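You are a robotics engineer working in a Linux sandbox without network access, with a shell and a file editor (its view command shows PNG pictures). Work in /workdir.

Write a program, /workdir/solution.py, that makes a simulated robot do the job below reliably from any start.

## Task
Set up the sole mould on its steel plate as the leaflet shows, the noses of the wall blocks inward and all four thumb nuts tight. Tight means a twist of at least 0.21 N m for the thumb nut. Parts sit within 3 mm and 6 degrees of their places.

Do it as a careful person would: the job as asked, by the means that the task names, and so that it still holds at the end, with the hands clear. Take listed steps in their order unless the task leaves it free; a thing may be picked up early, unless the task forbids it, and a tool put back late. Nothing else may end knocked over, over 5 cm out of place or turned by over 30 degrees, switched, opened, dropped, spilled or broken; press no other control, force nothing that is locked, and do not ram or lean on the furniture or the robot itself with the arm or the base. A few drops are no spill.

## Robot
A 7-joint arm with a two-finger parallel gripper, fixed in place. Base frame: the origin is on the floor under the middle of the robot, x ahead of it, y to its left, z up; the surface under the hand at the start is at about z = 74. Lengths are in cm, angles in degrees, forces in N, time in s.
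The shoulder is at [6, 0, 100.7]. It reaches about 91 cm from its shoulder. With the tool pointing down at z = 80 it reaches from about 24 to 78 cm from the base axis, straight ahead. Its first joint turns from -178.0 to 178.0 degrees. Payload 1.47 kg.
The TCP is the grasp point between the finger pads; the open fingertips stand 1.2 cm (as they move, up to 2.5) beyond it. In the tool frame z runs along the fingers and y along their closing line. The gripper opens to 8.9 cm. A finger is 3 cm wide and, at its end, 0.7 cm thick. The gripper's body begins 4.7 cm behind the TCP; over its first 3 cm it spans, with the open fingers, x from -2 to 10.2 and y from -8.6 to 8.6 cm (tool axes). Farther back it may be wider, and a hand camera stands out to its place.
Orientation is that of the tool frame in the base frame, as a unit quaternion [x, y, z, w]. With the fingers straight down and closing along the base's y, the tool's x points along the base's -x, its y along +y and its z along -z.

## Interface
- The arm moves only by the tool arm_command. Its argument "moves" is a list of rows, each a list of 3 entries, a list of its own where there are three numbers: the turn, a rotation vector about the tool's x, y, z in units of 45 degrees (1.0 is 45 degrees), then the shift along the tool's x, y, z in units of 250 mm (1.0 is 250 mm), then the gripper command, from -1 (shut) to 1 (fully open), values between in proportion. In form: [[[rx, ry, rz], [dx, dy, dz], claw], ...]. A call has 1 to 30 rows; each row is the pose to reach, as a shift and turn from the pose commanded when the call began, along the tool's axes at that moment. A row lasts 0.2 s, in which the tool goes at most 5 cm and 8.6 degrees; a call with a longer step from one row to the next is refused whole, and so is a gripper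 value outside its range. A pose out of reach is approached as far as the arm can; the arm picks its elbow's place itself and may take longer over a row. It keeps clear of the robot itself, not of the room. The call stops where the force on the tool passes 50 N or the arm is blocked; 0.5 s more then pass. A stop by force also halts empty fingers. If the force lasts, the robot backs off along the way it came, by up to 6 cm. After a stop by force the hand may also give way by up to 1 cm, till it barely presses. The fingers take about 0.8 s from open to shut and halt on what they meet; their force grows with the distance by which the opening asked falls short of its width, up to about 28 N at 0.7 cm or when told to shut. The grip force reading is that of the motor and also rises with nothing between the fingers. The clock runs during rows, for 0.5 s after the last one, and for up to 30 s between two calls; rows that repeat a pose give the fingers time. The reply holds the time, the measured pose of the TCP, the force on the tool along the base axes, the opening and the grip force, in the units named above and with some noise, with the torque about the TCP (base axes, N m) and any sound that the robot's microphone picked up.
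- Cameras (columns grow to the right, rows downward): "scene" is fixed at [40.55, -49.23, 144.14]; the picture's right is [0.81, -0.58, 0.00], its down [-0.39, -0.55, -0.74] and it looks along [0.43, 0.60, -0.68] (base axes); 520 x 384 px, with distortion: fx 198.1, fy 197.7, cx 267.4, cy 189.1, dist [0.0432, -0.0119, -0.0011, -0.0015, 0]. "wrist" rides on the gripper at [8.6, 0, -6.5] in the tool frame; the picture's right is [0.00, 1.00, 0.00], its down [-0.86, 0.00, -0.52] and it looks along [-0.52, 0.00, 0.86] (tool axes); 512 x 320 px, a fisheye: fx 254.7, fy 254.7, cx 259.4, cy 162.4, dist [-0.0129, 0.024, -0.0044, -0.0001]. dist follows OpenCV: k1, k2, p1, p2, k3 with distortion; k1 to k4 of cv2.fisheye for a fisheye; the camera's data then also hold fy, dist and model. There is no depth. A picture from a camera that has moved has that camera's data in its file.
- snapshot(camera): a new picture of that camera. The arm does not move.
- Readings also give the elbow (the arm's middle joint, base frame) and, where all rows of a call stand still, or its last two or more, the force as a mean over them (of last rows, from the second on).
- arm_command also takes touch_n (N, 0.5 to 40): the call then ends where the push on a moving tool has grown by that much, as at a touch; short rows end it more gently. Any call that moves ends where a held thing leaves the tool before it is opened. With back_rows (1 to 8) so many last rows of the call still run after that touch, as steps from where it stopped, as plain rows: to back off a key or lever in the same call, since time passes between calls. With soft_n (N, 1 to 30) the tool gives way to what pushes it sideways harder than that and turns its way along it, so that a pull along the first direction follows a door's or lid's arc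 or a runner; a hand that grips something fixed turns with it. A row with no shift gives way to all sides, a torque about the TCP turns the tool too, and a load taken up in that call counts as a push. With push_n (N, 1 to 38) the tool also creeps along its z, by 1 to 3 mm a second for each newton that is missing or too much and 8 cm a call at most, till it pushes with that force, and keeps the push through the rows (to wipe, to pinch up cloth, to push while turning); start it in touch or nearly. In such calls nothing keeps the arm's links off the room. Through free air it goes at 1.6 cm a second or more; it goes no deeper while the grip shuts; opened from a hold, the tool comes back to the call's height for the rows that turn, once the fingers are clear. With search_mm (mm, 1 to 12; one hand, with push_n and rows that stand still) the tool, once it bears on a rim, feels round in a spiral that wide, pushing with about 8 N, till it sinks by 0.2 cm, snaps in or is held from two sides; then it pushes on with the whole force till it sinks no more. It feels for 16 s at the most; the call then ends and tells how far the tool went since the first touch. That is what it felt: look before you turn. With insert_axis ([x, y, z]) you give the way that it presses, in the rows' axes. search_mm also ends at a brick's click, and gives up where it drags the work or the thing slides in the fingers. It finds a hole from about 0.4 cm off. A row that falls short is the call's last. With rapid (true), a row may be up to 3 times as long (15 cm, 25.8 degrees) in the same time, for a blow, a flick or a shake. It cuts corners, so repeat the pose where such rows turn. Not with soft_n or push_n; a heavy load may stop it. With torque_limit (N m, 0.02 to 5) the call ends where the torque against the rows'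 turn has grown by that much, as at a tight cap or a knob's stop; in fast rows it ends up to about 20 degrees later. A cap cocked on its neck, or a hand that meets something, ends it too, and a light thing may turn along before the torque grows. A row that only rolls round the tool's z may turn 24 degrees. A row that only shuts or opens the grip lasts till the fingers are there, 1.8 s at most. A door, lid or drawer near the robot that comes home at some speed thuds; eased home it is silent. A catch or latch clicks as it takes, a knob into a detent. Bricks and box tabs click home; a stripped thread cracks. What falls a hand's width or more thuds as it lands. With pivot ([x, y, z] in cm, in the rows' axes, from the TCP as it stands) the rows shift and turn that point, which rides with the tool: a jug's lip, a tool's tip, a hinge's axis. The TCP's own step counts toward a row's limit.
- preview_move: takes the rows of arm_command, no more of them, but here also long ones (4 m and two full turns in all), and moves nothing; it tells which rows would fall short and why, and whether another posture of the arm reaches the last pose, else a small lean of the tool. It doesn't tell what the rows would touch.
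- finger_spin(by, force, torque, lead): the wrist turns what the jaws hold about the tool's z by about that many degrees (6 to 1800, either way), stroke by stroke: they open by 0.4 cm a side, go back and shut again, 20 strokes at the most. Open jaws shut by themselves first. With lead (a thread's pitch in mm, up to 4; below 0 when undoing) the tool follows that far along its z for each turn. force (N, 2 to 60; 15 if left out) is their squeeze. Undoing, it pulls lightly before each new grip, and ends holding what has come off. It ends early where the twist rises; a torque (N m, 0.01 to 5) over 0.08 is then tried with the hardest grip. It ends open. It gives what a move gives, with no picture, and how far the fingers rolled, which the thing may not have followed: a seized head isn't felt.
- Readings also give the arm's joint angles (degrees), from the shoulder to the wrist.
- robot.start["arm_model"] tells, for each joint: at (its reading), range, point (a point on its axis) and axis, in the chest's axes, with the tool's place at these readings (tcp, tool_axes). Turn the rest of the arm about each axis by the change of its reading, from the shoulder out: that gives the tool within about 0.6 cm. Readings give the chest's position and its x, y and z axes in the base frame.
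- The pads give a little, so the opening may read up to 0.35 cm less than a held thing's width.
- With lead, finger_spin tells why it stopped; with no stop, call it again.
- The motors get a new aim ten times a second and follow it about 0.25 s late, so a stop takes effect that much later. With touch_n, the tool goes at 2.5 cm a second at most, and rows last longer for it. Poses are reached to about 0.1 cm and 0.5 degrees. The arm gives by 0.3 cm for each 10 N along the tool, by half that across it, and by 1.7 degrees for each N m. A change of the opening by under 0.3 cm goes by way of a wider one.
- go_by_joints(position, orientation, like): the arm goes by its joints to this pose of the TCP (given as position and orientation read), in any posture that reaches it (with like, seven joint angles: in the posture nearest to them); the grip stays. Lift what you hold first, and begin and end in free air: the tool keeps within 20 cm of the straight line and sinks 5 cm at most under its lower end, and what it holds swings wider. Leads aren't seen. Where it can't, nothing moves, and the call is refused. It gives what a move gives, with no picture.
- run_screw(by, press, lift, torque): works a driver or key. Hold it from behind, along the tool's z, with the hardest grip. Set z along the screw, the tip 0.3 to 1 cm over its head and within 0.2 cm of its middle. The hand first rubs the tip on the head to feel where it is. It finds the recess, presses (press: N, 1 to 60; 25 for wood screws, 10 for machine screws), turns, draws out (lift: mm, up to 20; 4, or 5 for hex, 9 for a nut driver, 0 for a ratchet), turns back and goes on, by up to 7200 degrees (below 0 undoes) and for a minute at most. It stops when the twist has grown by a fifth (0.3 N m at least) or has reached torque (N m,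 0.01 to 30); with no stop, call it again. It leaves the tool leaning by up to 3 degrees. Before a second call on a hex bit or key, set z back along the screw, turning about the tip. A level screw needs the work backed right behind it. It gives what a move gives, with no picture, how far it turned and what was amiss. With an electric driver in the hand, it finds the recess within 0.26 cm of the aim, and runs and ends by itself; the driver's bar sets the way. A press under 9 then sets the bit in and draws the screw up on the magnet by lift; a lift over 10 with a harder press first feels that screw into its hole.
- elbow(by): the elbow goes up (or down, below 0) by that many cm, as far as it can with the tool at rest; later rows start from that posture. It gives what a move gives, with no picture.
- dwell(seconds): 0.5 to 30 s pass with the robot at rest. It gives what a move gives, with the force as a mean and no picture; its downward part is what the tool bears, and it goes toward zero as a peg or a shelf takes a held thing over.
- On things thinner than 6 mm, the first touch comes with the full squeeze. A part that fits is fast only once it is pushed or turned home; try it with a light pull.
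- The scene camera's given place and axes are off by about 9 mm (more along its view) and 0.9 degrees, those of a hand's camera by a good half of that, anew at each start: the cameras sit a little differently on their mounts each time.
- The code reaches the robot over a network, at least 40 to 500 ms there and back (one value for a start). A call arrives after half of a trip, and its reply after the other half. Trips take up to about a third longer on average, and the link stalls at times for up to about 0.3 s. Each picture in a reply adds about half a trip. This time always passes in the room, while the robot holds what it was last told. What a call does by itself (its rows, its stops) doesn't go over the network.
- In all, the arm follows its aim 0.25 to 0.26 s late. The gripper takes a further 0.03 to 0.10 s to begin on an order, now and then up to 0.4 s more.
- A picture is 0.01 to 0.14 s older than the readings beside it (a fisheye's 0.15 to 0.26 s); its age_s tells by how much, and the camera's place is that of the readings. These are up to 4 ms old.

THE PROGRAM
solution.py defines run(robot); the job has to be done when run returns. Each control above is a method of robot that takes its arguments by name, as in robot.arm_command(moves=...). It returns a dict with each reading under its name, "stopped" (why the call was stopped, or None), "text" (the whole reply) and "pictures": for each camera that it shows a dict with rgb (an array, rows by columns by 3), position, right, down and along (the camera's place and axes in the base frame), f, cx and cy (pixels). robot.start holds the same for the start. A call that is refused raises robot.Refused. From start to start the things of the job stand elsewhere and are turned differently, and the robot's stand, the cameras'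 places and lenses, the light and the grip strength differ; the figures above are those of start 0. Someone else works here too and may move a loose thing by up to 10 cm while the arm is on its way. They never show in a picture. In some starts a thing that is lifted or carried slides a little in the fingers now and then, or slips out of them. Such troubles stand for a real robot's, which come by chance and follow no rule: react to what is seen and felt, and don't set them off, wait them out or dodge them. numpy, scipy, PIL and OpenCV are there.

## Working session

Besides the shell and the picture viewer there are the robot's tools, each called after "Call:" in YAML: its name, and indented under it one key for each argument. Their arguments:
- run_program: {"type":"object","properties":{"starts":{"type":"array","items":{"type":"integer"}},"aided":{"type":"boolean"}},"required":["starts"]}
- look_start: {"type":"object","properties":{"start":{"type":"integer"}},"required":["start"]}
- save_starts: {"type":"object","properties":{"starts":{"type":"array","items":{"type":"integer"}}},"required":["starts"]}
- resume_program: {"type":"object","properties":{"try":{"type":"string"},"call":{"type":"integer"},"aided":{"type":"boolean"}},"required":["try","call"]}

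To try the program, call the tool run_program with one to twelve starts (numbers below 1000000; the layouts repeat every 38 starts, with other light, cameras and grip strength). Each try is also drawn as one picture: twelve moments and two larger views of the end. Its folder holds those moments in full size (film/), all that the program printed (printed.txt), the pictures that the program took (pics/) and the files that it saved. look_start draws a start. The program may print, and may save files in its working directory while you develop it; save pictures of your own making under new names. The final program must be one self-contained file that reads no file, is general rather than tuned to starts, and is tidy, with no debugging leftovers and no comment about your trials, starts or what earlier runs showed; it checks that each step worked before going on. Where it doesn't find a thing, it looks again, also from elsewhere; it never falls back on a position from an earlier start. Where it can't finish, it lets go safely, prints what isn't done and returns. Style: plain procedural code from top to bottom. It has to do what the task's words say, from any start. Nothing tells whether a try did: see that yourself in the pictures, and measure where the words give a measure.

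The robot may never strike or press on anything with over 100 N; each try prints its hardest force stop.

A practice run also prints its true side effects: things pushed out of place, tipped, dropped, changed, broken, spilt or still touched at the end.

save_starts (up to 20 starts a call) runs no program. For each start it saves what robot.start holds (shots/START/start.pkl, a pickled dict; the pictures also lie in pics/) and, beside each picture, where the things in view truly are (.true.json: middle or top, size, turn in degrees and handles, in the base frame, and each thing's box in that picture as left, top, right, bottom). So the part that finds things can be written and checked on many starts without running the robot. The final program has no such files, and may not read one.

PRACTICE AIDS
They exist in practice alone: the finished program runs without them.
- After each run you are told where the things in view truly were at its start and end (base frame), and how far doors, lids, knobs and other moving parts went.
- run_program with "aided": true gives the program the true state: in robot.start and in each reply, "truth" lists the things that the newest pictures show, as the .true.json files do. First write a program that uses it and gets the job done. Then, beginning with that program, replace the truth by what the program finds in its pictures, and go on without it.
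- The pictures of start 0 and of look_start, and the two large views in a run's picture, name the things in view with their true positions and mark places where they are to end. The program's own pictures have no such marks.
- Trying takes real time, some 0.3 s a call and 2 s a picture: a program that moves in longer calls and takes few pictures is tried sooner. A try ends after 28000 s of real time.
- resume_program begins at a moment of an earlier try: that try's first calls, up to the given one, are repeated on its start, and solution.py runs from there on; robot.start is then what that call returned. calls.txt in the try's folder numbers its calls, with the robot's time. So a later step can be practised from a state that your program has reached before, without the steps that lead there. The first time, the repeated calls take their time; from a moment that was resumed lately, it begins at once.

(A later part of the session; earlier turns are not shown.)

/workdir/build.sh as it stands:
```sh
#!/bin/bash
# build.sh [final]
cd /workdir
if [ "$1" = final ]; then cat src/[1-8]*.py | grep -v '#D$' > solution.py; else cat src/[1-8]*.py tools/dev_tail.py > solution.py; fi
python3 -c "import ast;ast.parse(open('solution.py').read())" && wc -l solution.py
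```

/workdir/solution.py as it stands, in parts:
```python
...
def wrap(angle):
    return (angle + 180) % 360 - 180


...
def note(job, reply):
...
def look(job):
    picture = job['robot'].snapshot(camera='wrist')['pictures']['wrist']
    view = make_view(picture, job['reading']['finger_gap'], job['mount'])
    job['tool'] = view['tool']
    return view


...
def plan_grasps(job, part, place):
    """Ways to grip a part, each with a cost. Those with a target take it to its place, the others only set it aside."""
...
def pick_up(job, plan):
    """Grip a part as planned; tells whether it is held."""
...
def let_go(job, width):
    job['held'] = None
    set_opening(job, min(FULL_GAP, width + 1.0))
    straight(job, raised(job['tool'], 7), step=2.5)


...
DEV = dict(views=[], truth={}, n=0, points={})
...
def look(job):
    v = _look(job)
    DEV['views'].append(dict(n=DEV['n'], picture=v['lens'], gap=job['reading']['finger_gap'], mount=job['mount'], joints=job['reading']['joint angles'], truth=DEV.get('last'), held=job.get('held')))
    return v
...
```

Call:
run_program:
  starts: [76,78,80,82]
  aided: true

```text
start 76: the program ran to its end; ended at 1591 s after 622 calls; force stops 0; side effects: none; picture: runs/023_start76/film.png
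truly, at the start (base frame, cm): mould plate middle [48.6, 42.0, 77.1], turned -40.0 degrees; sole bed middle [36.6, 22.9, 74.6], turned 127.0 degrees; heel pad middle [28.9, 70.9, 75.4], turned 55.0 degrees; toe pad middle [66.4, -9.2, 75.4], turned -129.0 degrees; red wall block middle [70.1, 15.8, 75.4], turned -171.0 degrees; blue wall block middle [78.5, 8.2, 75.4], turned 171.0 degrees; green wall block middle [54.3, 4.2, 75.4], turned 92.0 degrees; slotted cover middle [58.5, 21.0, 75.4], turned 46.0 degrees; red wall block middle [19.0, 60.6, 75.4], turned -149.0 degrees; blue wall block middle [4.9, 62.6, 75.4], turned -89.0 degrees; green wall block middle [10.9, 55.7, 75.4], turned -155.0 degrees; slotted cover middle [30.3, 57.0, 75.4], turned 42.0 degrees; thumb nut middle [17.0, 35.2, 74.7], turned 83.0 degrees; thumb nut middle [62.8, 13.0, 74.7], turned 82.0 degrees; thumb nut middle [69.1, 2.2, 74.7], turned 136.0 degrees; cover rest middle [58.5, 21.0, 74.5], turned 46.0 degrees
truly, at the end (base frame, cm): mould plate middle [48.6, 42.0, 77.1], turned -40.0 degrees; sole bed middle [48.6, 42.0, 76.0], turned -40.0 degrees; arch pad middle [47.2, 43.1, 76.6], turned -39.0 degrees; heel pad middle [39.5, 49.5, 76.8], turned -39.0 degrees; toe pad middle [57.6, 34.4, 76.8], turned -40.0 degrees; red wall block middle [41.1, 40.2, 76.8], turned 140.0 degrees; blue wall block middle [44.7, 37.2, 76.8], turned 140.0 degrees; green wall block middle [56.2, 44.0, 76.8], turned -41.0 degrees; slotted cover middle [44.2, 36.6, 78.6], turned -39.0 degrees; red wall block middle [48.9, 49.7, 76.8], turned -40.0 degrees; blue wall block middle [52.4, 46.6, 76.8], turned -38.0 degrees; green wall block middle [48.0, 34.0, 76.8], turned 142.0 degrees; slotted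 cover middle [53.1, 47.4, 78.6], turned -40.0 degrees; thumb nut middle [46.3, 53.0, 79.8], turned 62.0 degrees; thumb nut middle [37.3, 42.2, 79.8], turned 134.0 degrees; thumb nut middle [59.8, 41.8, 79.8], turned 7.0 degrees
twist done
real 2388 s, cpu 164 s, 622 calls

start 78: the program ran to its end; ended at 1788 s after 643 calls; force stops 0; side effects: none; picture: runs/023_start78/film.png
truly, at the start (base frame, cm): mould plate middle [47.9, 35.4, 77.1], turned 136.0 degrees; sole bed middle [39.6, 19.1, 74.6], turned 133.0 degrees; arch pad middle [51.6, 50.4, 74.7], turned -43.0 degrees; heel pad middle [11.5, 63.8, 75.4], turned 106.0 degrees; toe pad middle [83.3, 29.0, 75.4], turned 177.0 degrees; red wall block middle [87.9, 11.0, 75.4], turned -45.0 degrees; blue wall block middle [55.0, -0.4, 75.4], turned 30.0 degrees; green wall block middle [63.0, 6.5, 75.4], turned 54.0 degrees; slotted cover middle [62.3, 17.3, 75.4], turned 51.0 degrees; red wall block middle [27.2, 31.6, 75.4], turned -178.0 degrees; blue wall block middle [31.7, 63.1, 75.4], turned -100.0 degrees; green wall block middle [17.3, 48.3, 75.4], turned 113.0 degrees; slotted cover middle [29.7, 49.8, 75.4], turned 49.0 degrees; thumb nut middle [0.2, 52.3, 74.7], turned 172.0 degrees; thumb nut middle [25.4, 54.5, 74.7], turned -136.0 degrees; thumb nut middle [75.9, 11.7, 74.7], turned 76.0 degrees
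truly, at the end (base frame, cm): mould plate middle [47.9, 35.4, 77.1], turned 136.0 degrees; sole bed middle [47.9, 35.3, 76.0], turned 136.0 degrees; arch pad middle [49.2, 34.1, 76.6], turned -44.0 degrees; heel pad middle [56.4, 27.2, 76.8], turned 135.0 degrees; toe pad middle [39.4, 43.5, 76.8], turned 136.0 degrees; red wall block middle [55.4, 36.6, 76.8], turned -44.0 degrees; blue wall block middle [43.6, 31.0, 76.8], turned 136.0 degrees; green wall block middle [49.1, 43.2, 76.8], turned -44.0 degrees; slotted cover middle [43.2, 30.3, 78.6], turned -44.0 degrees; red wall block middle [47.0, 27.7, 76.8], turned 135.0 degrees; blue wall block middle [52.1, 39.8, 76.8], turned -44.0 degrees; green wall block middle [40.1, 33.9, 76.8], turned 135.0 degrees; slotted cover middle [52.9, 40.4, 78.6], turned -44.0 degrees; thumb nut middle [46.4, 46.5, 79.8], turned 87.0 degrees; thumb nut middle [36.7, 36.4, 79.8], turned -166.0 degrees; thumb nut middle [59.1, 34.3, 79.8], turned -106.0 degrees
twist done
real 2611 s, cpu 192 s, 643 calls

start 80: the program ran to its end; ended at 1710 s after 641 calls; force stops 0; side effects: none; picture: runs/023_start80/film.png
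truly, at the start (base frame, cm): mould plate middle [58.6, 0.7, 77.1], turned -85.0 degrees; sole bed middle [36.8, 8.3, 74.6], turned -95.0 degrees; arch pad middle [49.5, 32.6, 74.7], turned -55.0 degrees; heel pad middle [62.3, 36.0, 75.4], turned -85.0 degrees; toe pad middle [47.4, -33.7, 75.4], turned -173.0 degrees; red wall block middle [63.2, -44.4, 75.4], turned -175.0 degrees; blue wall block middle [44.6, -47.7, 75.4], turned 166.0 degrees; green wall block middle [73.0, -22.5, 75.4], turned -174.0 degrees; slotted cover middle [53.6, -24.5, 75.4], turned 0.0 degrees; red wall block middle [34.2, 38.3, 75.4], turned -66.0 degrees; blue wall block middle [41.0, 45.1, 75.4], turned 91.0 degrees; green wall block middle [41.8, 33.2, 75.4], turned 10.0 degrees; slotted cover middle [58.4, 23.2, 75.4], turned 0.0 degrees; thumb nut middle [61.2, 47.5, 74.7], turned -115.0 degrees; thumb nut middle [38.1, 23.6, 74.7], turned -126.0 degrees; thumb nut middle [40.3, -13.1, 74.7], turned -30.0 degrees
truly, at the end (base frame, cm): mould plate middle [58.6, 0.7, 77.1], turned -85.0 degrees; sole bed middle [58.6, 0.7, 76.0], turned -85.0 degrees; arch pad middle [58.4, 2.4, 76.6], turned 95.0 degrees; heel pad middle [57.7, 12.5, 76.8], turned -85.0 degrees; toe pad middle [59.5, -11.0, 76.8], turned -85.0 degrees; red wall block middle [52.2, 4.7, 76.8], turned 95.0 degrees; blue wall block middle [52.5, 0.2, 76.8], turned 95.0 degrees; green wall block middle [52.5, -4.4, 76.8], turned 95.0 degrees; slotted cover middle [51.7, 0.1, 78.6], turned -85.0 degrees; red wall block middle [64.3, 5.9, 76.8], turned -85.0 degrees; blue wall block middle [64.7, 1.2, 76.8], turned -86.0 degrees; green wall block middle [65.4, -3.3, 76.8], turned -87.0 degrees; slotted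 cover middle [65.6, 1.3, 78.6], turned -86.0 degrees; thumb nut middle [52.4, -8.6, 79.8], turned 139.0 degrees; thumb nut middle [64.9, 10.1, 79.8], turned 161.0 degrees; thumb nut middle [50.9, 8.9, 79.8], turned -8.0 degrees
twist done
real 2445 s, cpu 183 s, 641 calls

start 82: the program ran to its end; ended at 1752 s after 654 calls; force stops 0; side effects: none; picture: runs/023_start82/film.png
truly, at the start (base frame, cm): mould plate middle [48.3, 41.2, 77.1], turned -52.0 degrees; sole bed middle [39.7, 20.3, 74.6], turned 137.0 degrees; arch pad middle [19.0, 36.8, 74.7], turned 26.0 degrees; heel pad middle [14.8, 69.0, 75.4], turned -140.0 degrees; toe pad middle [78.9, 18.8, 75.4], turned 51.0 degrees; red wall block middle [86.0, 5.3, 75.4], turned 146.0 degrees; blue wall block middle [66.7, -2.9, 75.4], turned -55.0 degrees; green wall block middle [58.8, 1.9, 75.4], turned -27.0 degrees; slotted cover middle [66.4, 23.4, 75.4], turned 58.0 degrees; red wall block middle [20.6, 48.3, 75.4], turned 37.0 degrees; blue wall block middle [-0.1, 55.9, 75.4], turned 29.0 degrees; green wall block middle [11.5, 49.8, 75.4], turned -126.0 degrees; slotted cover middle [31.8, 59.1, 75.4], turned 38.0 degrees; thumb nut middle [11.4, 38.6, 74.7], turned 165.0 degrees; thumb nut middle [26.7, 37.9, 74.7], turned -136.0 degrees; thumb nut middle [68.0, 13.6, 74.7], turned -104.0 degrees
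truly, at the end (base frame, cm): mould plate middle [48.3, 41.2, 77.1], turned -52.0 degrees; sole bed middle [48.2, 41.3, 76.0], turned -52.0 degrees; arch pad middle [47.1, 42.7, 76.6], turned 128.0 degrees; heel pad middle [41.0, 50.5, 76.8], turned -52.0 degrees; toe pad middle [55.5, 31.9, 76.8], turned -52.0 degrees; red wall block middle [40.6, 41.1, 76.8], turned 127.0 degrees; blue wall block middle [53.0, 45.0, 76.8], turned -52.0 degrees; green wall block middle [56.2, 41.6, 76.8], turned -53.0 degrees; slotted cover middle [53.8, 45.6, 78.6], turned 128.0 degrees; red wall block middle [50.3, 48.6, 76.8], turned -52.0 degrees; blue wall block middle [43.4, 37.5, 76.8], turned 128.0 degrees; green wall block middle [45.9, 33.6, 76.8], turned 128.0 degrees; slotted cover middle [42.7, 37.0, 78.6], turned 128.0 degrees; thumb nut middle [37.3, 43.9, 79.8], turned 93.0 degrees; thumb nut middle [48.4, 52.5, 79.8], turned -162.0 degrees; thumb nut middle [59.2, 38.6, 79.8], turned -118.0 degrees
twist done
real 2560 s, cpu 192 s, 654 calls
```

```bash
cd /workdir; for s in 76 78 80 82; do echo "## $s"; grep -E "TWIST|SLIPPED|NO GRIP|set up|Stopped" runs/023_start$s/log.txt | tr -d '()' | cut -c1-420; done
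```

```text
## 76
   SLIPPED [-31.5   6.    3.4] 101 stopped in row 3: the held thing left the tool; the commanded pose is now the measured one
The mould is set up and its four thumb nuts are tight.
TWIST 61.0 62.0 [-0.13, -0.1, 0.0] [-0.0, -0.13, 0.5, -0.01, 1.1, 0.02, 1.1, -0.09, 1.6, -0.11, 2.3, -0.01, 2.4, -0.11, 3.0, -0.09, 3.6, -0.03, 3.8, -0.06, 4.5, -0.03, 4.7, -0.07, 5.3, -0.13, 5.3, -0.1, 5.9, -0.09, 6.2, -0.08, 6.9, -0.12, 7.2, -0.13, 7.4, -0.05, 7.9, -0.09, 8.1, 0.05, 8.7, 0.04, 8.7, -0.13, 9.1, 0.08, 9.6, 0.16, 9.8, 0.05, 10.1, 0.21, 10.4, 0.17, 11.0, 0.12, 11.3, 0.17]
TWIST 11.0 7.0 [0.22, 0.1, -0.07] [-0.0, 0.01, 0.5, 0.17, 0.7, 0.18, 0.9, 0.21, 1.2, 0.22, 1.8, 0.23, 2.2, 0.31, 2.8, 0.37, 2.9, 0.2, 3.3, 0.3, 3.7, 0.33, 4.1, 0.3, 4.6, 0.32, 4.9, 0.27, 5.5, 0.36, 5.6, 0.25, 6.0, 0.41, 6.6, 0.39, 6.7, 0.29, 7.2, 0.37, 7.7, 0.36, 8.2, 0.35, 8.3, 0.3, 8.9, 0.35, 9.4, 0.38, 9.6, 0.31, 9.9, 0.34, 10.5, 0.33, 11.1, 0.35, 11.1, 0.38]
TWIST 134.0 134.0 [-0.05, 0.0, 0.19] [0.3, -0.09, 0.5, 0.01, 1.3, -0.12, 1.4, -0.15, 1.8, 0.04, 2.3, -0.02, 2.5, -0.01, 3.3, -0.01, 3.4, 0.02, 3.8, -0.16, 4.7, 0.0, 4.7, -0.01, 5.1, 0.0, 5.4, -0.16, 5.9, -0.08, 6.3, -0.02, 6.6, -0.09, 7.0, -0.15, 7.5, -0.14, 7.9, 0.01, 8.4, -0.2, 8.7, -0.13, 9.1, -0.02, 9.6, -0.15, 10.0, -0.28, 10.3, -0.17, 10.7, -0.11, 11.1, -0.24, 11.7, -0.06, 12.2, -0.08]
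TWIST 169.0 170.0 [0.13, 0.13, -0.07] [0.4, 0.09, 0.5, 0.08, 0.7, 0.04, 1.1, 0.2, 1.7, 0.14, 2.1, 0.15, 2.5, 0.19, 3.1, 0.21, 3.5, 0.02, 3.6, 0.08, 4.1, 0.27, 4.6, 0.15, 4.9, 0.14, 5.5, 0.1, 6.0, -0.02, 6.1, -0.03, 6.6, 0.16, 7.0, 0.09, 7.6, 0.17, 7.8, -0.08, 8.3, -0.13, 8.8, 0.08, 8.9, -0.04, 9.5, 0.05, 10.2, -0.04, 10.2, -0.09, 10.8, 0.0, 11.3, 0.06, 11.5, 0.12, 12.1, 0.06]
## 78
The mould is set up and its four thumb nuts are tight.
TWIST None None [0.16, 0.06, -0.04] [0.4, 0.3, 0.7, 0.26, 1.1, 0.14, 1.4, 0.09, 1.8, 0.11, 2.3, 0.17, 2.5, 0.07, 3.0, 0.22, 3.3, 0.24, 4.0, 0.12, 4.5, 0.16, 5.1, 0.03, 5.4, 0.13, 5.8, 0.01, 6.3, 0.1, 6.4, 0.14, 6.7, 0.14, 7.1, 0.09, 7.6, 0.18, 7.9, 0.0, 8.5, -0.04, 9.0, 0.22, 9.4, 0.14, 9.9, 0.02, 10.0, 0.04, 10.5, 0.03, 11.2, 0.16, 11.2, -0.04, 11.7, 0.08, 12.3, 0.1]
TWIST -168.0 -166.0 [0.14, 0.19, -0.18] [0.0, 0.04, 0.5, 0.18, 1.2, 0.05, 1.4, 0.1, 2.1, 0.0, 2.1, 0.19, 2.8, 0.01, 3.0, 0.06, 3.6, 0.08, 3.6, 0.02, 4.2, 0.1, 5.0, 0.05, 5.0, -0.07, 5.7, -0.01, 5.8, 0.07, 6.5, 0.02, 6.5, 0.07, 7.0, 0.18, 7.1, 0.16, 7.4, 0.29, 7.8, 0.33, 8.1, 0.31, 8.7, 0.29, 8.9, 0.37, 9.4, 0.4, 9.5, 0.24, 10.2, 0.41, 10.4, 0.34, 10.9, 0.54]
TWIST -106.0 -106.0 [-0.13, -0.11, 0.05] [0.5, 0.15, 0.8, 0.06, 1.2, -0.05, 1.6, -0.05, 2.0, 0.04, 2.4, 0.04, 2.7, 0.0, 3.1, -0.03, 3.6, -0.06, 3.9, 0.05, 4.4, 0.11, 4.8, 0.03, 5.2, -0.03, 5.6, 0.0, 6.0, -0.08, 6.5, 0.06, 7.0, 0.0, 7.1, 0.04, 7.6, 0.09, 8.1, 0.01, 8.6, -0.03, 8.7, -0.09, 9.2, 0.02, 9.8, 0.04, 10.1, -0.23, 10.7, 0.08, 10.8, -0.24, 11.4, -0.01, 12.0, -0.05, 12.1, -0.04]
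TWIST 87.0 87.0 [0.1, 0.15, 0.03] [0.3, 0.12, 0.5, 0.19, 1.0, 0.15, 1.4, 0.17, 1.9, 0.13, 2.2, -0.01, 2.5, 0.1, 3.0, 0.15, 3.2, 0.02, 3.8, 0.08, 4.3, 0.09, 4.8, 0.04, 5.2, 0.04, 5.6, 0.09, 5.9, -0.03, 6.4, 0.01, 6.7, -0.02, 7.1, -0.04, 7.6, 0.1, 8.0, -0.01, 8.5, -0.02, 8.8, -0.05, 9.3, -0.05, 9.4, -0.17, 9.9, 0.0, 10.4, -0.07, 11.1, 0.03, 11.5, 0.04, 11.6, -0.17, 12.1, 0.05]
## 80
   SLIPPED [ 18.3 -16.8   5.4] 370 None
The mould is set up and its four thumb nuts are tight.
TWIST 162.0 161.0 [0.25, 0.07, -0.13] [0.3, 0.12, 0.6, 0.17, 0.9, 0.33, 1.1, 0.38, 1.5, 0.3, 2.1, 0.31, 2.3, 0.34, 2.8, 0.51]
TWIST None None [0.12, -0.2, -0.06] [0.3, 0.28, 0.5, 0.22, 0.9, 0.23, 1.2, 0.17, 1.7, 0.22, 1.8, 0.21, 2.7, 0.2, 3.0, 0.18, 3.2, 0.21, 3.5, 0.13, 4.1, 0.17, 4.5, 0.07, 4.8, 0.1, 5.2, 0.18, 5.6, 0.14, 6.1, 0.07, 6.6, 0.19, 7.0, 0.12, 7.5, 0.15, 7.9, 0.15, 8.4, 0.01, 8.8, 0.12, 9.1, -0.04, 9.4, 0.12, 9.8, 0.19, 10.2, 0.09, 10.6, 0.17, 11.1, 0.06, 11.5, 0.1, 12.0, 0.13]
TWIST -4.0 -8.0 [0.07, -0.02, 0.16] [0.2, -0.03, 0.9, -0.05, 1.3, 0.06, 1.5, -0.13, 2.1, 0.03, 2.4, 0.04, 2.8, 0.08, 3.0, 0.07, 3.7, 0.09, 3.9, 0.05, 4.6, 0.06, 4.7, 0.03, 5.3, 0.03, 5.5, -0.13, 6.2, 0.03, 6.3, -0.12, 7.0, 0.08, 7.1, 0.0, 7.8, -0.09, 8.0, -0.01, 8.5, 0.05, 8.7, -0.09, 9.2, -0.02, 10.0, 0.01, 10.1, 0.05, 10.4, -0.14, 11.0, -0.02, 11.2, -0.05, 11.6, -0.08, 12.0, 0.06]
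TWIST 137.0 139.0 [0.14, 0.04, -0.24] [0.1, 0.2, 0.6, 0.25, 1.2, 0.24, 1.2, 0.02, 1.8, 0.14, 2.4, 0.21, 2.4, 0.03, 3.0, 0.21, 3.8, 0.06, 3.9, 0.12, 4.0, 0.11, 4.7, 0.0, 5.0, 0.18, 5.8, -0.01, 6.0, 0.13, 6.1, 0.08, 6.5, 0.3, 6.9, 0.19, 7.3, 0.26, 7.5, 0.47]
## 82
The mould is set up and its four thumb nuts are tight.
TWIST -159.0 -162.0 [0.05, 0.09, 0.08] [0.1, 0.1, 0.9, 0.15, 1.1, 0.19, 1.6, 0.21, 1.8, 0.15, 2.4, 0.12, 2.6, 0.05, 3.2, 0.2, 3.4, 0.11, 4.1, 0.14, 4.2, 0.12, 4.9, 0.08, 4.9, 0.13, 5.5, 0.11, 5.8, 0.09, 6.5, 0.14, 6.6, 0.1, 7.2, 0.16, 7.4, 0.16, 8.1, 0.07, 8.1, 0.14, 8.7, 0.2, 9.0, 0.1, 9.7, 0.17, 9.9, 0.15, 10.0, 0.09, 10.8, 0.16, 11.0, 0.09, 11.4, 0.12, 12.2, 0.06]
TWIST -115.0 -118.0 [0.02, 0.03, 0.06] [0.1, 0.13, 0.4, 0.19, 1.0, 0.12, 1.1, 0.06, 2.1, 0.21, 2.3, 0.14, 2.4, 0.21, 2.8, 0.19, 3.5, 0.28, 3.8, 0.12, 4.0, 0.14, 4.7, 0.1, 4.8, 0.22, 5.5, 0.1, 5.7, 0.12, 6.4, 0.1, 6.6, 0.1, 6.7, 0.13, 7.6, 0.14, 7.8, 0.07, 8.0, 0.04, 8.6, 0.1, 8.9, 0.21, 9.6, 0.06, 9.7, 0.07, 10.0, 0.13, 10.5, 0.17, 10.9, 0.13, 11.1, 0.1, 11.9, 0.12]
TWIST 93.0 93.0 [-0.08, -0.06, -0.05] [0.6, 0.23, 0.9, 0.16, 1.4, 0.15, 1.8, 0.06, 2.2, 0.04, 2.6, 0.08, 3.0, 0.18, 3.3, 0.19, 3.8, 0.04, 4.2, 0.23, 4.6, 0.15, 4.9, 0.1, 5.3, 0.11, 5.7, 0.13, 6.2, 0.21, 6.6, 0.18, 7.0, 0.1, 7.5, 0.05, 7.8, 0.02, 8.4, 0.11, 8.7, 0.02, 9.2, 0.12, 9.7, 0.16, 9.8, 0.11, 10.2, 0.03, 10.7, 0.14, 11.2, 0.08, 11.7, 0.07, 11.8, 0.06, 12.3, 0.05]
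TWIST None None [-0.06, -0.03, -0.05] [0.2, -0.06, 0.8, 0.11, 0.9, 0.1, 1.3, 0.05, 1.7, 0.09, 2.0, 0.07, 2.3, 0.2, 2.8, 0.25, 3.0, 0.29, 3.4, 0.29, 4.1, 0.24, 4.3, 0.41, 4.6, 0.26, 5.0, 0.34, 5.4, 0.3, 6.0, 0.29, 6.1, 0.2, 6.7, 0.34, 7.0, 0.3, 7.5, 0.22, 8.1, 0.39, 8.3, 0.32, 8.7, 0.31, 9.0, 0.31, 9.5, 0.25, 10.2, 0.35, 10.3, 0.27, 10.7, 0.33, 10.8, 0.2, 11.4, 0.37]
```

```bash
cd /workdir && cat > tools/twist2.py <<'EOF'

_map_bench = map_bench
def map_bench(job):
    _map_bench(job)
    job['to do'][:] = job['to do'][-6:]
_withdraw = withdraw
def withdraw(job):
    _withdraw(job)
    if job['to do']: return
    robot = job['robot']
    def yaw_now(part):
        look(job)
        ts = [t for t in DEV.get('last') or [] if t['name'] == 'thumb nut' and norm(np.array(t['centre'])[:2] - part['pose'][:2, 3]) < 1]
        return ts[0].get('yaw') if ts else np.nan
    for i, part in enumerate(job['placed'][-4:]):
        plan = min([p for p in plan_grasps(job, part, part['pose']) if p['target'] is not None], key=lambda p: p['cost'])
        if not pick_up(job, plan): print('TWIST no grip'); continue
        job['held'] = None
        y0 = yaw_now(part); rows = []
        steps = [(60, 0.15), (60, 0.21), (60, 0.25), (60, 0.3)] if i % 2 == 0 else []
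        steps += [(-90, None)] + [(200, t) for t in (0.05, 0.1, 0.15, 0.21, 0.25, 0.3, 0.35, 0.4, 0.5)]
        if i == 3: steps += [(200, t) for t in (0.6, 0.8, 1.0, 1.5)]
        for by, t in steps:
            r = note(job, robot.finger_spin(by=by, lead=1.25 * float(np.sign(by)), **({'torque': t} if t else {})))
            job['opening'] = r['finger_gap']
            why = r['stopped'] or '-'
            rows.append('%s:%.0f(r%.0f%s)' % (t, -wrap(yaw_now(part) - y0), r['fingers rolled'], '' if 'rose to the torque' in why else ' ' + why[:70]))
        print('TWIST', ' '.join(rows))
        let_go(job, 2.7)
    _withdraw(job)
    print('twist done')
EOF
./build.sh && cat tools/twist2.py >> solution.py
```

```text
1490 solution.py
```

Call:
run_program:
  starts: [76,80,85]
  aided: true

```text
start 76: the program ran to its end; ended at 1842 s after 400 calls; force stops 0; side effects: none; picture: runs/024_start76/film.png
truly, at the start (base frame, cm): mould plate middle [48.6, 42.0, 77.1], turned -40.0 degrees; sole bed middle [36.6, 22.9, 74.6], turned 127.0 degrees; heel pad middle [28.9, 70.9, 75.4], turned 55.0 degrees; toe pad middle [66.4, -9.2, 75.4], turned -129.0 degrees; red wall block middle [70.1, 15.8, 75.4], turned -171.0 degrees; blue wall block middle [78.5, 8.2, 75.4], turned 171.0 degrees; green wall block middle [54.3, 4.2, 75.4], turned 92.0 degrees; slotted cover middle [58.5, 21.0, 75.4], turned 46.0 degrees; red wall block middle [19.0, 60.6, 75.4], turned -149.0 degrees; blue wall block middle [4.9, 62.6, 75.4], turned -89.0 degrees; green wall block middle [10.9, 55.7, 75.4], turned -155.0 degrees; slotted cover middle [30.3, 57.0, 75.4], turned 42.0 degrees; thumb nut middle [17.0, 35.2, 74.7], turned 83.0 degrees; thumb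 nut middle [62.8, 13.0, 74.7], turned 82.0 degrees; thumb nut middle [69.1, 2.2, 74.7], turned 136.0 degrees; cover rest middle [58.5, 21.0, 74.5], turned 46.0 degrees
truly, at the end (base frame, cm): mould plate middle [48.6, 42.0, 77.1], turned -40.0 degrees; sole bed middle [36.6, 22.9, 74.6], turned 127.0 degrees; arch pad middle [12.9, 71.2, 74.7], turned 124.0 degrees; heel pad middle [28.9, 70.9, 75.4], turned 55.0 degrees; toe pad middle [66.4, -9.2, 75.4], turned -129.0 degrees; red wall block middle [70.1, 15.8, 75.4], turned -171.0 degrees; blue wall block middle [78.5, 8.2, 75.4], turned 171.0 degrees; green wall block middle [54.3, 4.2, 75.4], turned 92.0 degrees; slotted cover middle [44.2, 36.5, 78.6], turned -39.0 degrees; red wall block middle [19.0, 60.6, 75.4], turned -149.0 degrees; blue wall block middle [4.9, 62.6, 75.4], turned -89.0 degrees; green wall block middle [10.9, 55.7, 75.4], turned -155.0 degrees; slotted cover middle [53.1, 47.3, 78.6], turned -39.0 degrees; thumb nut middle [46.3, 53.0, 79.8], turned 60.0 degrees; thumb nut middle [59.8, 41.8, 79.8], turned 8.0 degrees; thumb nut middle [50.9, 31.0, 79.8], turned 153.0 degrees
twist done
real 1647 s, cpu 204 s, 400 calls

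start 80: the program ran to its end; ended at 1781 s after 370 calls; force stops 0; side effects: none; picture: runs/024_start80/film.png
truly, at the start (base frame, cm): mould plate middle [58.6, 0.7, 77.1], turned -85.0 degrees; sole bed middle [36.8, 8.3, 74.6], turned -95.0 degrees; arch pad middle [49.5, 32.6, 74.7], turned -55.0 degrees; heel pad middle [62.3, 36.0, 75.4], turned -85.0 degrees; toe pad middle [47.4, -33.7, 75.4], turned -173.0 degrees; red wall block middle [63.2, -44.4, 75.4], turned -175.0 degrees; blue wall block middle [44.6, -47.7, 75.4], turned 166.0 degrees; green wall block middle [73.0, -22.5, 75.4], turned -174.0 degrees; slotted cover middle [53.6, -24.5, 75.4], turned 0.0 degrees; red wall block middle [34.2, 38.3, 75.4], turned -66.0 degrees; blue wall block middle [41.0, 45.1, 75.4], turned 91.0 degrees; green wall block middle [41.8, 33.2, 75.4], turned 10.0 degrees; slotted cover middle [58.4, 23.2, 75.4], turned 0.0 degrees; thumb nut middle [61.2, 47.5, 74.7], turned -115.0 degrees; thumb nut middle [38.1, 23.6, 74.7], turned -126.0 degrees; thumb nut middle [40.3, -13.1, 74.7], turned -30.0 degrees
truly, at the end (base frame, cm): mould plate middle [58.6, 0.7, 77.1], turned -85.0 degrees; sole bed middle [36.8, 8.3, 74.6], turned -95.0 degrees; arch pad middle [49.5, 32.6, 74.7], turned -55.0 degrees; heel pad middle [62.3, 36.0, 75.4], turned -85.0 degrees; toe pad middle [47.4, -33.7, 75.4], turned -173.0 degrees; red wall block middle [63.2, -44.4, 75.4], turned -175.0 degrees; blue wall block middle [44.6, -47.7, 75.4], turned 166.0 degrees; green wall block middle [73.0, -22.5, 75.4], turned -174.0 degrees; slotted cover middle [51.7, 0.1, 78.6], turned -85.0 degrees; red wall block middle [34.2, 38.3, 75.4], turned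 -66.0 degrees; blue wall block middle [41.0, 45.1, 75.4], turned 91.0 degrees; green wall block middle [41.8, 33.2, 75.4], turned 10.0 degrees; slotted cover middle [65.7, 1.3, 78.6], turned -85.0 degrees; thumb nut middle [52.4, -8.6, 79.8], turned 173.0 degrees; thumb nut middle [64.9, 10.1, 79.8], turned 160.0 degrees; thumb nut middle [50.9, 8.9, 79.8], turned -14.0 degrees
twist done
real 1573 s, cpu 168 s, 370 calls

start 85: the program ran to its end; ended at 1868 s after 352 calls; force stops 0; side effects: none; picture: runs/024_start85/film.png
truly, at the start (base frame, cm): mould plate middle [50.0, -8.4, 77.1], turned 90.0 degrees; sole bed middle [30.8, -8.0, 74.6], turned -99.0 degrees; arch pad middle [31.8, 24.2, 74.7], turned 115.0 degrees; heel pad middle [59.4, 32.1, 75.4], turned -11.0 degrees; toe pad middle [59.1, -51.7, 75.4], turned 73.0 degrees; red wall block middle [40.6, -49.9, 75.4], turned 94.0 degrees; blue wall block middle [38.3, -32.8, 75.4], turned 143.0 degrees; green wall block middle [32.7, -42.3, 75.4], turned 59.0 degrees; slotted cover middle [55.9, -30.9, 75.4], turned -9.0 degrees; red wall block middle [38.4, 15.1, 75.4], turned -107.0 degrees; blue wall block middle [46.4, 34.9, 75.4], turned -162.0 degrees; green wall block middle [36.8, 40.8, 75.4], turned 151.0 degrees; slotted cover middle [56.1, 14.6, 75.4], turned 12.0 degrees; thumb nut middle [40.3, 21.6, 74.7], turned -128.0 degrees; thumb nut middle [58.1, 21.8, 74.7], turned -12.0 degrees; thumb nut middle [31.1, -26.2, 74.7], turned 12.0 degrees
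truly, at the end (base frame, cm): mould plate middle [50.0, -8.4, 77.1], turned 90.0 degrees; sole bed middle [30.8, -8.0, 74.6], turned -99.0 degrees; arch pad middle [31.8, 24.2, 74.7], turned 115.0 degrees; heel pad middle [59.4, 32.1, 75.4], turned -11.0 degrees; toe pad middle [59.1, -51.7, 75.4], turned 73.0 degrees; red wall block middle [40.6, -49.9, 75.4], turned 94.0 degrees; blue wall block middle [38.3, -32.8, 75.4], turned 143.0 degrees; green wall block middle [32.7, -42.3, 75.4], turned 59.0 degrees; slotted cover middle [43.0, -8.4, 78.6], turned -90.0 degrees; red wall block middle [38.4, 15.1, 75.4], turned -107.0 degrees; blue wall block middle [46.4, 34.9, 75.4], turned -162.0 degrees; green wall block middle [36.8, 40.8, 75.4], turned 151.0 degrees; slotted cover middle [57.0, -8.3, 78.6], turned -89.0 degrees; thumb nut middle [42.9, 0.4, 79.8], turned 160.0 degrees; thumb nut middle [56.9, 0.5, 79.8], turned -37.0 degrees; thumb nut middle [43.0, -17.2, 79.8], turned 25.0 degrees
twist done
real 1598 s, cpu 162 s, 352 calls
```

```bash
cd /workdir; for s in 76 80 85; do echo "## $s"; grep -E "TWIST|SLIPPED|NO GRIP|set up|Stopped|sound|heard" runs/024_start$s/log.txt | cut -c1-900; done
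```

```text
## 76
   SLIPPED [-10.7   1.4   6.2] 115 stopped in row 9: the held thing left the tool; the commanded pose is now the measured one
The mould is set up and its four thumb nuts are tight.
TWIST 0.15:-0(r11) 0.21:-0(r1) 0.25:-0(r0) 0.3:-0(r1) None:-88(r-90 -) 0.05:-24(r42) 0.1:-16(r2) 0.15:-12(r1) 0.21:-11(r2) 0.25:-10(r1) 0.3:-5(r2) 0.35:-2(r1) 0.4:-0(r1) 0.5:2(r200 -)
TWIST None:-92(r-90 -) 0.05:-25(r42) 0.1:-15(r2) 0.15:-13(r1) 0.21:-11(r1) 0.25:-8(r2) 0.3:-5(r2) 0.35:-1(r1) 0.4:-0(r1) 0.5:2(r160)
TWIST 0.15:-0(r1) 0.21:-0(r29) 0.25:-0(r0) 0.3:1(r1) None:-90(r-90 -) 0.05:-26(r42) 0.1:-19(r2) 0.15:-16(r1) 0.21:-10(r1) 0.25:-7(r0) 0.3:-6(r1) 0.35:-3(r1) 0.4:-1(r1) 0.5:-0(r200 -)
TWIST None:-82(r-90 -) 0.05:-24(r42) 0.1:-15(r1) 0.15:-11(r2) 0.21:-9(r1) 0.25:-9(r1) 0.3:-7(r1) 0.35:-2(r2) 0.4:-1(r1) 0.5:-0(r200 -) 0.6:1(r200 -) 0.8:1(r200 -) 1.0:nan(r200 -) 1.5:3(r200 -)
## 80
The mould is set up and its four thumb nuts are tight.
TWIST 0.15:2(r1) 0.21:2(r1) 0.25:2(r1) 0.3:2(r1) None:-87(r-90 -) 0.05:-19(r48) 0.1:-14(r2) 0.15:-13(r0) 0.21:-11(r1) 0.25:-8(r1) 0.3:-6(r1) 0.35:-2(r1) 0.4:1(r1) 0.5:2(r200 -)
TWIST None:nan(r-90 -) 0.05:nan(r41) 0.1:nan(r1) 0.15:nan(r1) 0.21:nan(r1) 0.25:nan(r1) 0.3:nan(r1) 0.35:nan(r1) 0.4:nan(r1) 0.5:nan(r200 -)
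TWIST 0.15:-0(r0) 0.21:1(r1) 0.25:6(r60 -) 0.3:6(r21) None:-82(r-90 -) 0.05:-19(r42) 0.1:-11(r1) 0.15:-7(r1) 0.21:-3(r1) 0.25:-2(r0) 0.3:2(r1) 0.35:4(r1) 0.4:5(r1) 0.5:7(r160)
TWIST None:-89(r-90 -) 0.05:-19(r63) 0.1:-16(r2) 0.15:-12(r2) 0.21:-6(r1) 0.25:-3(r1) 0.3:-0(r1) 0.35:3(r1) 0.4:4(r1) 0.5:6(r200 -) 0.6:6(r200 -) 0.8:7(r200 -) 1.0:7(r200 -) 1.5:8(r200 -)
## 85
The mould is set up and its four thumb nuts are tight.
TWIST 0.15:-0(r11) 0.21:-0(r1) 0.25:-0(r60 -) 0.3:1(r49) None:-88(r-90 -) 0.05:-29(r41) 0.1:-25(r13) 0.15:-16(r2) 0.21:-9(r1) 0.25:-6(r1) 0.3:-3(r2) 0.35:-1(r200 -) 0.4:-1(r44) 0.5:-0(r200 -)
TWIST None:-2(r-90 -) 0.05:-2(r0) 0.1:-2(r0) 0.15:-2(r0) 0.21:-2(r0) 0.25:-2(r0) 0.3:-2(r0) 0.35:-1(r200 -) 0.4:-1(r43) 0.5:-0(r200 -)
TWIST 0.15:nan(r30) 0.21:nan(r23) 0.25:nan(r0) 0.3:nan(r1) None:nan(r-90 -) 0.05:nan(r42) 0.1:nan(r2) 0.15:nan(r2) 0.21:nan(r2) 0.25:nan(r1) 0.3:nan(r1) 0.35:nan(r1) 0.4:nan(r200 -) 0.5:nan(r200 -)
TWIST None:-53(r-90 -) 0.05:-29(r17) 0.1:-19(r2) 0.15:-13(r2) 0.21:-7(r1) 0.25:-2(r1) 0.3:-0(r1) 0.35:1(r200 -) 0.4:2(r200 -) 0.5:3(r200 -) 0.6:3(r200 -) 0.8:4(r200 -) 1.0:5(r160 it turns too hard, or the strokes slip, at about 0.48 N m) 1.5:5(r200 -)
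```

```bash
cd /workdir && cat > tmp/spins.py <<'EOF'
import glob,re
for f in sorted(glob.glob('/workdir/runs/0*/log.txt')):
    out=[]; cur=[]
    L=open(f).read().split('\n')
    for i,l in enumerate(L):
        if l.startswith('   spin '):
            m=re.search(r'rolled: ([-\d.]+) / strokes: (\d+)(.*)',l)
            if not m: continue
            cur.append('%d/%s'%(float(m[1]),m[2]))
            if 'stopped' in m[3]:
                out.append('+'.join(cur)+'@'+L[i+1].split()[-1]+('' if 'rose to the torque' in m[3] else '!'+m[3][11:60])); cur=[]
    if out or cur: print(f.split('/')[-2],' | '.join(out),cur or '')
EOF
python3 tmp/spins.py
```

```text
012_start16 1090/7+900/6+890/6+900/6+1060/7+900/6+248/4@396 | 1080/7+900/6+212/4@419 | 1090/7+900/6+148/3@465 
015_start0 1090/7+890/6+184/4@0 | 1020/7+900/6+274/4@0 | 1090/7+900/6+184/4@0 | 1090/7+900/6+184/4@392 
015_start1 1060/7+890/6+249/4@0 | 1070/7+900/6+326/4@376 | 1070/7+900/6+222/5@0 | 1090/7+1080/7+45/2@0 
015_start12 1080/7+890/6+222/4@0 | 1040/7+900/6+248/4@0 | 1050/7+900/6+212/4@0 ['1070/7', '900/6']
015_start13 1050/7+900/6+248/4@0 | 1090/7+900/6+221/4@0 | 1090/7+900/6+222/4@412 | 1080/7+900/6+184/4@0 
015_start14 1120/7+900/6+149/3@0 | 1080/7+900/6+221/4@0 | 1070/7+900/6+222/4@0 | 1060/7+900/6+227/4@407 
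015_start16 1080/7+900/6+184/5@0.38)] 
015_start2 1090/7+880/6+222/4@390 | 1110/7+900/6+149/3@0 | 1090/7+900/6+184/4@0 | 1080/7+900/6+184/4@0 
015_start3 1080/7+900/6+184/4@0 | 1100/7+900/6+148/4@0 | 1050/7+900/6+248/4@0 | 1060/7+900/6+222/4@445 
015_start4 1080/7+900/6+222/4@0 | 1030/7+900/6+274/4@372 | 1070/7+900/6+222/4@0 | 1050/7+900/6+252/5@0 
015_start5 1100/7+900/6+184/4@0 | 1100/7+900/6+142/3@0 ['1060/7']
015_start6 1100/7+900/6+184/4@0 | 1060/7+900/6+237/4@0 | 1090/7+900/6+184/4@0 | 1050/7+900/6+222/4@427 
015_start7 1100/7+900/6+194/4@0 | 1100/7+900/6+184/4@0 | 1040/7+900/6+248/4@424 | 1090/7+1060/7+64/3@0 
016_start12 1080/7+890/6+222/4@-0.06 | 1040/7+900/6+248/4@-0.06 ['1050/7', '900/6', '900/6', '890/6', '900/6', '900/6']
016_start16 1090/7+900/6+184/4@-0.05 | 1060/7+900/6+222/4@-0.06 | 1080/7+900/6+184/4@-0.05 | 1100/7+900/6+148/3@-0.05 
016_start5 1100/7+900/6+184/4@-0.06 | 1090/7+900/6+149/4@-0.04 | 1080/7+900/6+184/4@-0.05 | 1060/7+900/6+222/5@-0.06 
016_start8 1080/7+900/6+184/4@-0.05 | 1100/7+900/6+148/3@-0.05 | 1040/7+900/6+248/4@-0.06 | 1050/7+900/6+248/4@-0.06 
016_start9 1060/7+900/6+222/4@-0.06 | 1050/7+900/6+248/4@-0.06 | 1080/7+900/6+184/4@-0.05 | 1090/7+900/6+148/3@-0.04 
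017_start41 1080/7+900/6+183/4@-0.05 | 1070/7+930/6+148/3@-0.05 
017_start49 1110/7+900/6+149/3@-0.05 | 1070/7+890/6+222/4@-0.06 
018_start49 1100/7+900/6+148/3@-0.05 | 1100/7+900/6+148/3@-0.05 
022_start77 1060/7+890/6+247/4@-0.06 | 1070/7+900/6+212/4@-0.06 | 1070/7+900/6+222/4@-0.06 | 1080/7+900/6+184/4@-0.05 
022_start79 1080/7+900/6+184/4@-0.05 | 1070/7+930/6+146/3@-0.05 | 1050/7+900/6+222/4@-0.05 | 1050/7+900/6+237/4@-0.06 
022_start81 1100/7+900/6+185/4@-0.06 | 1080/7+900/6+184/4@-0.05 | 1060/7+900/6+249/4@-0.07 | 160/2@0.64! the grip shut on nothing | 180/2@0.58! the grip shut on nothing | 0/0@0.58! the jaws are shut, and hold nothing | 0/0@0.58! the jaws are shut, and hold nothing | 0/0@0.58! the jaws are shut, and hold nothing | 0/0@0.58! the jaws are shut, and hold nothing | 1060/7+193/5@0.26! the arm has no room for the strokes | 798/6+0/0@-0.01! the wrist has no room to roll | 165/7@-0.07! the arm has no room for the strokes | 4/3@-0.07 
022_start83 1100/7+900/6+183/4@-0.06 | 1100/7+900/6+222/4@-0.07 
023_start76 1090/7+890/6+184/4@-0.05 | 1020/7+900/6+274/4@-0.06 | 1090/7+900/6+184/4@-0.05 | 1090/7+900/6+184/4@-0.05 
023_start78 1090/7+880/6+222/4@-0.06 | 1070/7+900/6+212/4@-0.06 | 1090/7+900/6+364/5@-0.12 | 1080/7+900/6+184/4@-0.05 
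023_start80 1080/7+900/6+222/4@-0.06 | 1030/7+900/6+248/4@-0.06 | 1070/7+900/6+214/4@-0.06 | 1050/7+900/6+247/4@-0.06 
023_start82 1100/7+890/6+184/4@-0.05 | 1060/7+900/6+222/4@-0.06 | 1090/7+900/6+183/5@-0.05 | 1080/7+900/6+222/4@-0.06 
024_start76 1090/7+890/6+184/4@-0.05 | 1020/7+900/6+274/4@-0.06 | 1090/7+900/6+184/4@-0.05 | 1090/7+900/6+184/4@-0.05 
024_start80 1080/7+900/6+221/4@-0.06 | 1030/7+900/6+273/4@-0.06 | 1070/7+900/6+207/4@-0.06 | 1090/7+900/6+148/3@-0.04 
024_start85 1060/7+900/6+222/4@-0.06 | 1050/7+900/6+248/4@-0.06 | 1080/7+900/6+183/4@-0.05 | 1110/7+900/6+149/3@-0.05 
```

```bash
cd /workdir && sed -n '315,400p' runs/022_start81/log.txt | grep -vE "FIND|untwine" | cut -c1-190; echo; tail -22 runs/016_start12/log.txt | cut -c1-190
```

```text
thumb nut [35.1 44.3 74. ] r 53.0 tilt 0 ((0, 0, 15), 180, 0, 0, 0) -3.9 direct 702
   measure [-0.02  0.04  0.  ] [0.87, 0.53] 707 TRUE [ 0.  -0.1 -0. ] yaw 0 tilt 0
   measure [-0.05 -0.    0.  ] [0.84, 0.33] 709 TRUE [ 0.1 -0.1 -0. ] yaw 0 tilt 0
   at grasp [ 0.06  0.11 -0.03  0.14 -0.31 -0.04] None
   held [ 0.02  0.04 -0.06  0.2  -0.16  0.04] 0.83 713 2.73 2.69 TRUE [ 0.  -0.  -0.1] yaw 0 tilt 1
   hold 0.85 [ 0.01 -0.72] 0.85 717 2.73 TRUE [0.1 0.  0. ] yaw 0 tilt 4
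   hover [-0.01  0.01  1.37  0.64 -3.02  0.11]
   down [ 0.04 -0.07  0.75  0.96 -3.19 -0.35] [0.4, 0.3, 0.0] 720
   spin 721 0.0 mean force: [0.02, -0.1, 0.17] / fingers rolled: 160.0 / strokes: 2 / stopped: the grip shut on nothing
   spun [-0.56  0.47  1.32  0.64 -3.48 19.43] 0.64
   spin 723 0.0 mean force: [0.03, 0.06, -0.01] / fingers rolled: 180.0 / strokes: 2 / stopped: the grip shut on nothing
   spun [-0.51  0.45  1.12  0.51 -2.88 19.18] 0.58
   spin 725 0.0 mean force: [-0.3, 0.01, 1.54] / fingers rolled: 0.0 / strokes: 0 / stopped: the jaws are shut, and hold nothing
   spun [-0.55  0.45  0.72  0.51 -2.88 19.18] 0.58
   spin 727 0.0 mean force: [-0.04, 0.07, 1.08] / fingers rolled: 0.0 / strokes: 0 / stopped: the jaws are shut, and hold nothing
   spun [-0.63  0.5   0.71  0.51 -2.88 19.18] 0.58
   spin 729 0.0 mean force: [0.1, 0.09, 1.7] / fingers rolled: 0.0 / strokes: 0 / stopped: the jaws are shut, and hold nothing
   spun [-0.51  0.47  0.75  0.51 -2.88 19.12] 0.58
   spin 731 0.0 mean force: [0.09, 0.13, 1.61] / fingers rolled: 0.0 / strokes: 0 / stopped: the jaws are shut, and hold nothing
   spun [-0.51  0.47  0.75  0.51 -2.88 19.12] 0.58
   ANYHOW thumb nut [ 52.   54.3  78.4  11.4  -4.1 -63.8] tilt 12 0.71 0.91 1
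   ANYHOW thumb nut [ 52.   54.3  78.4   9.7  -5.8 -48.3] tilt 11 0.74 0.87 1
   FOUND thumb nut [51.9 54.2 79.1] tilt 11 0.87 753 TRUE [ 0.1  0.  -0. ] yaw 0 tilt 11
thumb nut [52.  54.3 78.4] r 71.2 tilt 11 ((0, 0, 75), 180, 12, 0, 0) 13.1 fetch 753
   measure [ 0.02 -0.03  0.  ] [0.96] 756 TRUE [ 0.   0.1 -0.1] yaw 0 tilt 11
   measure [0.02 0.02 0.  ] [0.84] 758 TRUE [ 0.   0.1 -0. ] yaw 0 tilt 11
   at grasp [ 0.04  0.06  0.12  0.06 -0.06 -0.12] None
   held [ 0.03  0.04  0.03  0.11  0.19 -0.33] 0.67 764 2.59 2.69 TRUE [-0.  0.  0.] yaw 0 tilt 11
   hold 0.81 [ 0.01 -0.32] 0.81 768 2.59 TRUE [0. 0. 0.] yaw 0 tilt 0
   set down [-0.01  0.03  0.06 -0.24 -0.35  0.07] 0 [ 50.  49.  77.  -0.  -0. -12.] 770
thumb nut [39.4 38.2 74. ] r 50.7 tilt 0 ((0, 0, 60), 180, 0, 0, 0) -3.9 direct 772
   measure [-0.13  0.   -0.  ] [0.92, 0.55] 777 TRUE [ 0.1  0.  -0. ] yaw 0 tilt 0
   measure [-0.   -0.01 -0.  ] [0.87, 0.35] 779 TRUE [ 0.1  0.  -0. ] yaw 0 tilt 0
   at grasp [ 0.05 -0.01 -0.15  0.    0.    0.1 ] None
   held [-0.03  0.03 -0.04  0.03 -0.11  0.4 ] 0.89 783 2.77 2.7 TRUE [ 0.1  0.  -0.1] yaw 0 tilt 0
   hold 0.87 [ 0.18 -5.71] 0.82 787 2.77 TRUE [0.  0.1 0. ] yaw 0 tilt 4
   hover [-0.04 -0.04  1.39  2.84 -1.64 -0.11]
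   down [ 0.06 -0.03  0.77  2.77 -1.55 -0.11] [0.5, -0.2, -0.2] 791
   spin 792 4.13 mean force: [-0.3, -0.24, 0.02] / fingers rolled: 1060.0 / strokes: 7
   spun [   0.14    0.03    0.52    3.41    2.5  -143.82] 0.33
   spin 794 2.6 fingers rolled: 193.0 / strokes: 5 / stopped: the arm has no room for the strokes
   spun [  0.05   0.02   0.1   -2.57  -4.35 170.47] 0.26
   spin 796 4.02 mean force: [0.19, 0.16, -0.51] / fingers rolled: 798.0 / strokes: 6
   spun [  0.01   0.19  -0.11   3.47   0.44 -83.75] -0.01
   spin 798 2.61 mean force: [2.47, 3.17, 0.15] / fingers rolled: 0.0 / strokes: 0 / stopped: the wrist has no room to roll
   spun [ -0.16   0.08   0.04   3.19   0.39 -83.75] -0.01
   spin 800 2.8 mean force: [4.74, 6.98, -0.29] / fingers rolled: 165.0 / strokes: 7 / stopped: the arm has no room for the strokes
   spun [ -0.12   0.04  -0.15   3.06  -0.58 -76.75] -0.07
   spin 802 4.26 mean force: [-0.03, 0.11, -0.09] / fingers rolled: 4.0 / strokes: 3 / stopped: the twist at the wrist rose to the torque asked for
   spun [ -0.13  -0.06   0.04   2.7   -1.46 -56.58] -0.07
   placed [-0.06  0.   -0.05  0.09 -0.59  0.  ] 0.98 805 TRUE [ 0.  -0.   0.1] yaw 0 tilt 0
The mould is set up and its four thumb nuts are tight.

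   held [-0.06  0.02  0.    0.11 -0.01  0.23] 0.88 833 2.75 2.7 
   hold 0.87 [-0.04  1.3 ] 0.96 837 2.75 TRUE [-0.1 -0.   2.3] yaw 0 tilt 180
   hover [ 0.12 -0.02  1.5   0.09 -0.35  0.1 ]
   down [ 0.07  0.01  1.47  0.05 -0.45  0.1 ] [-0.7, -1.2, 0.3] 841
   search [-0.23 -0.13  1.19 -0.25 -0.58 -1.39] [1.2, -3.4, 7.9] 842 
   hold 0.18 [-0.36  0.31] 0.94 845 2.58 TRUE [ 0.1 -0.   2.2] yaw 0 tilt 180
   hover [-0.   -0.    1.54  0.09  0.22 -0.05]
   down [-0.03 -0.    1.55  0.24  0.28 -0.05] [-0.6, 0.1, 1.2] 849
   search [-0.05 -0.08  1.51  0.26  0.03 -0.15] [-0.8, 1.5, 8.0] 850 
   hold 0.8 [-0.08  1.23] 0.94 853 2.56 TRUE [ 0.1 -0.1  2.2] yaw 0 tilt 180
   hover [ 0.01 -0.06  1.48 -0.19 -0.16 -0.  ]
   down [-0.01 -0.08  1.48 -0.15 -0.06 -0.  ] [-0.2, -0.2, 0.5] 857
   search [ 0.03 -0.05  1.46 -0.17 -0.42 -0.15] [0.9, 2.1, 3.2] 858 
   hold 0.76 [-0.02 -1.11] 0.82 863 2.56 
   set down [ 0.06  0.   -0.07  0.1  -0.18  0.27] [61. -5. 77. 25.  0.  0.] 865
Traceback (most recent call last):
  File "solution.py", line 1333, in run
    part = fit_part(job, name, job['plate'] @ place)
  File "solution.py", line 1311, in fit_part
    raise GiveUp(f'the {name} does not go into its place')
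<run_path>.GiveUp: the thumb nut does not go into its place
Stopped: the thumb nut does not go into its place. Not fitted: thumb nut, thumb nut.
```

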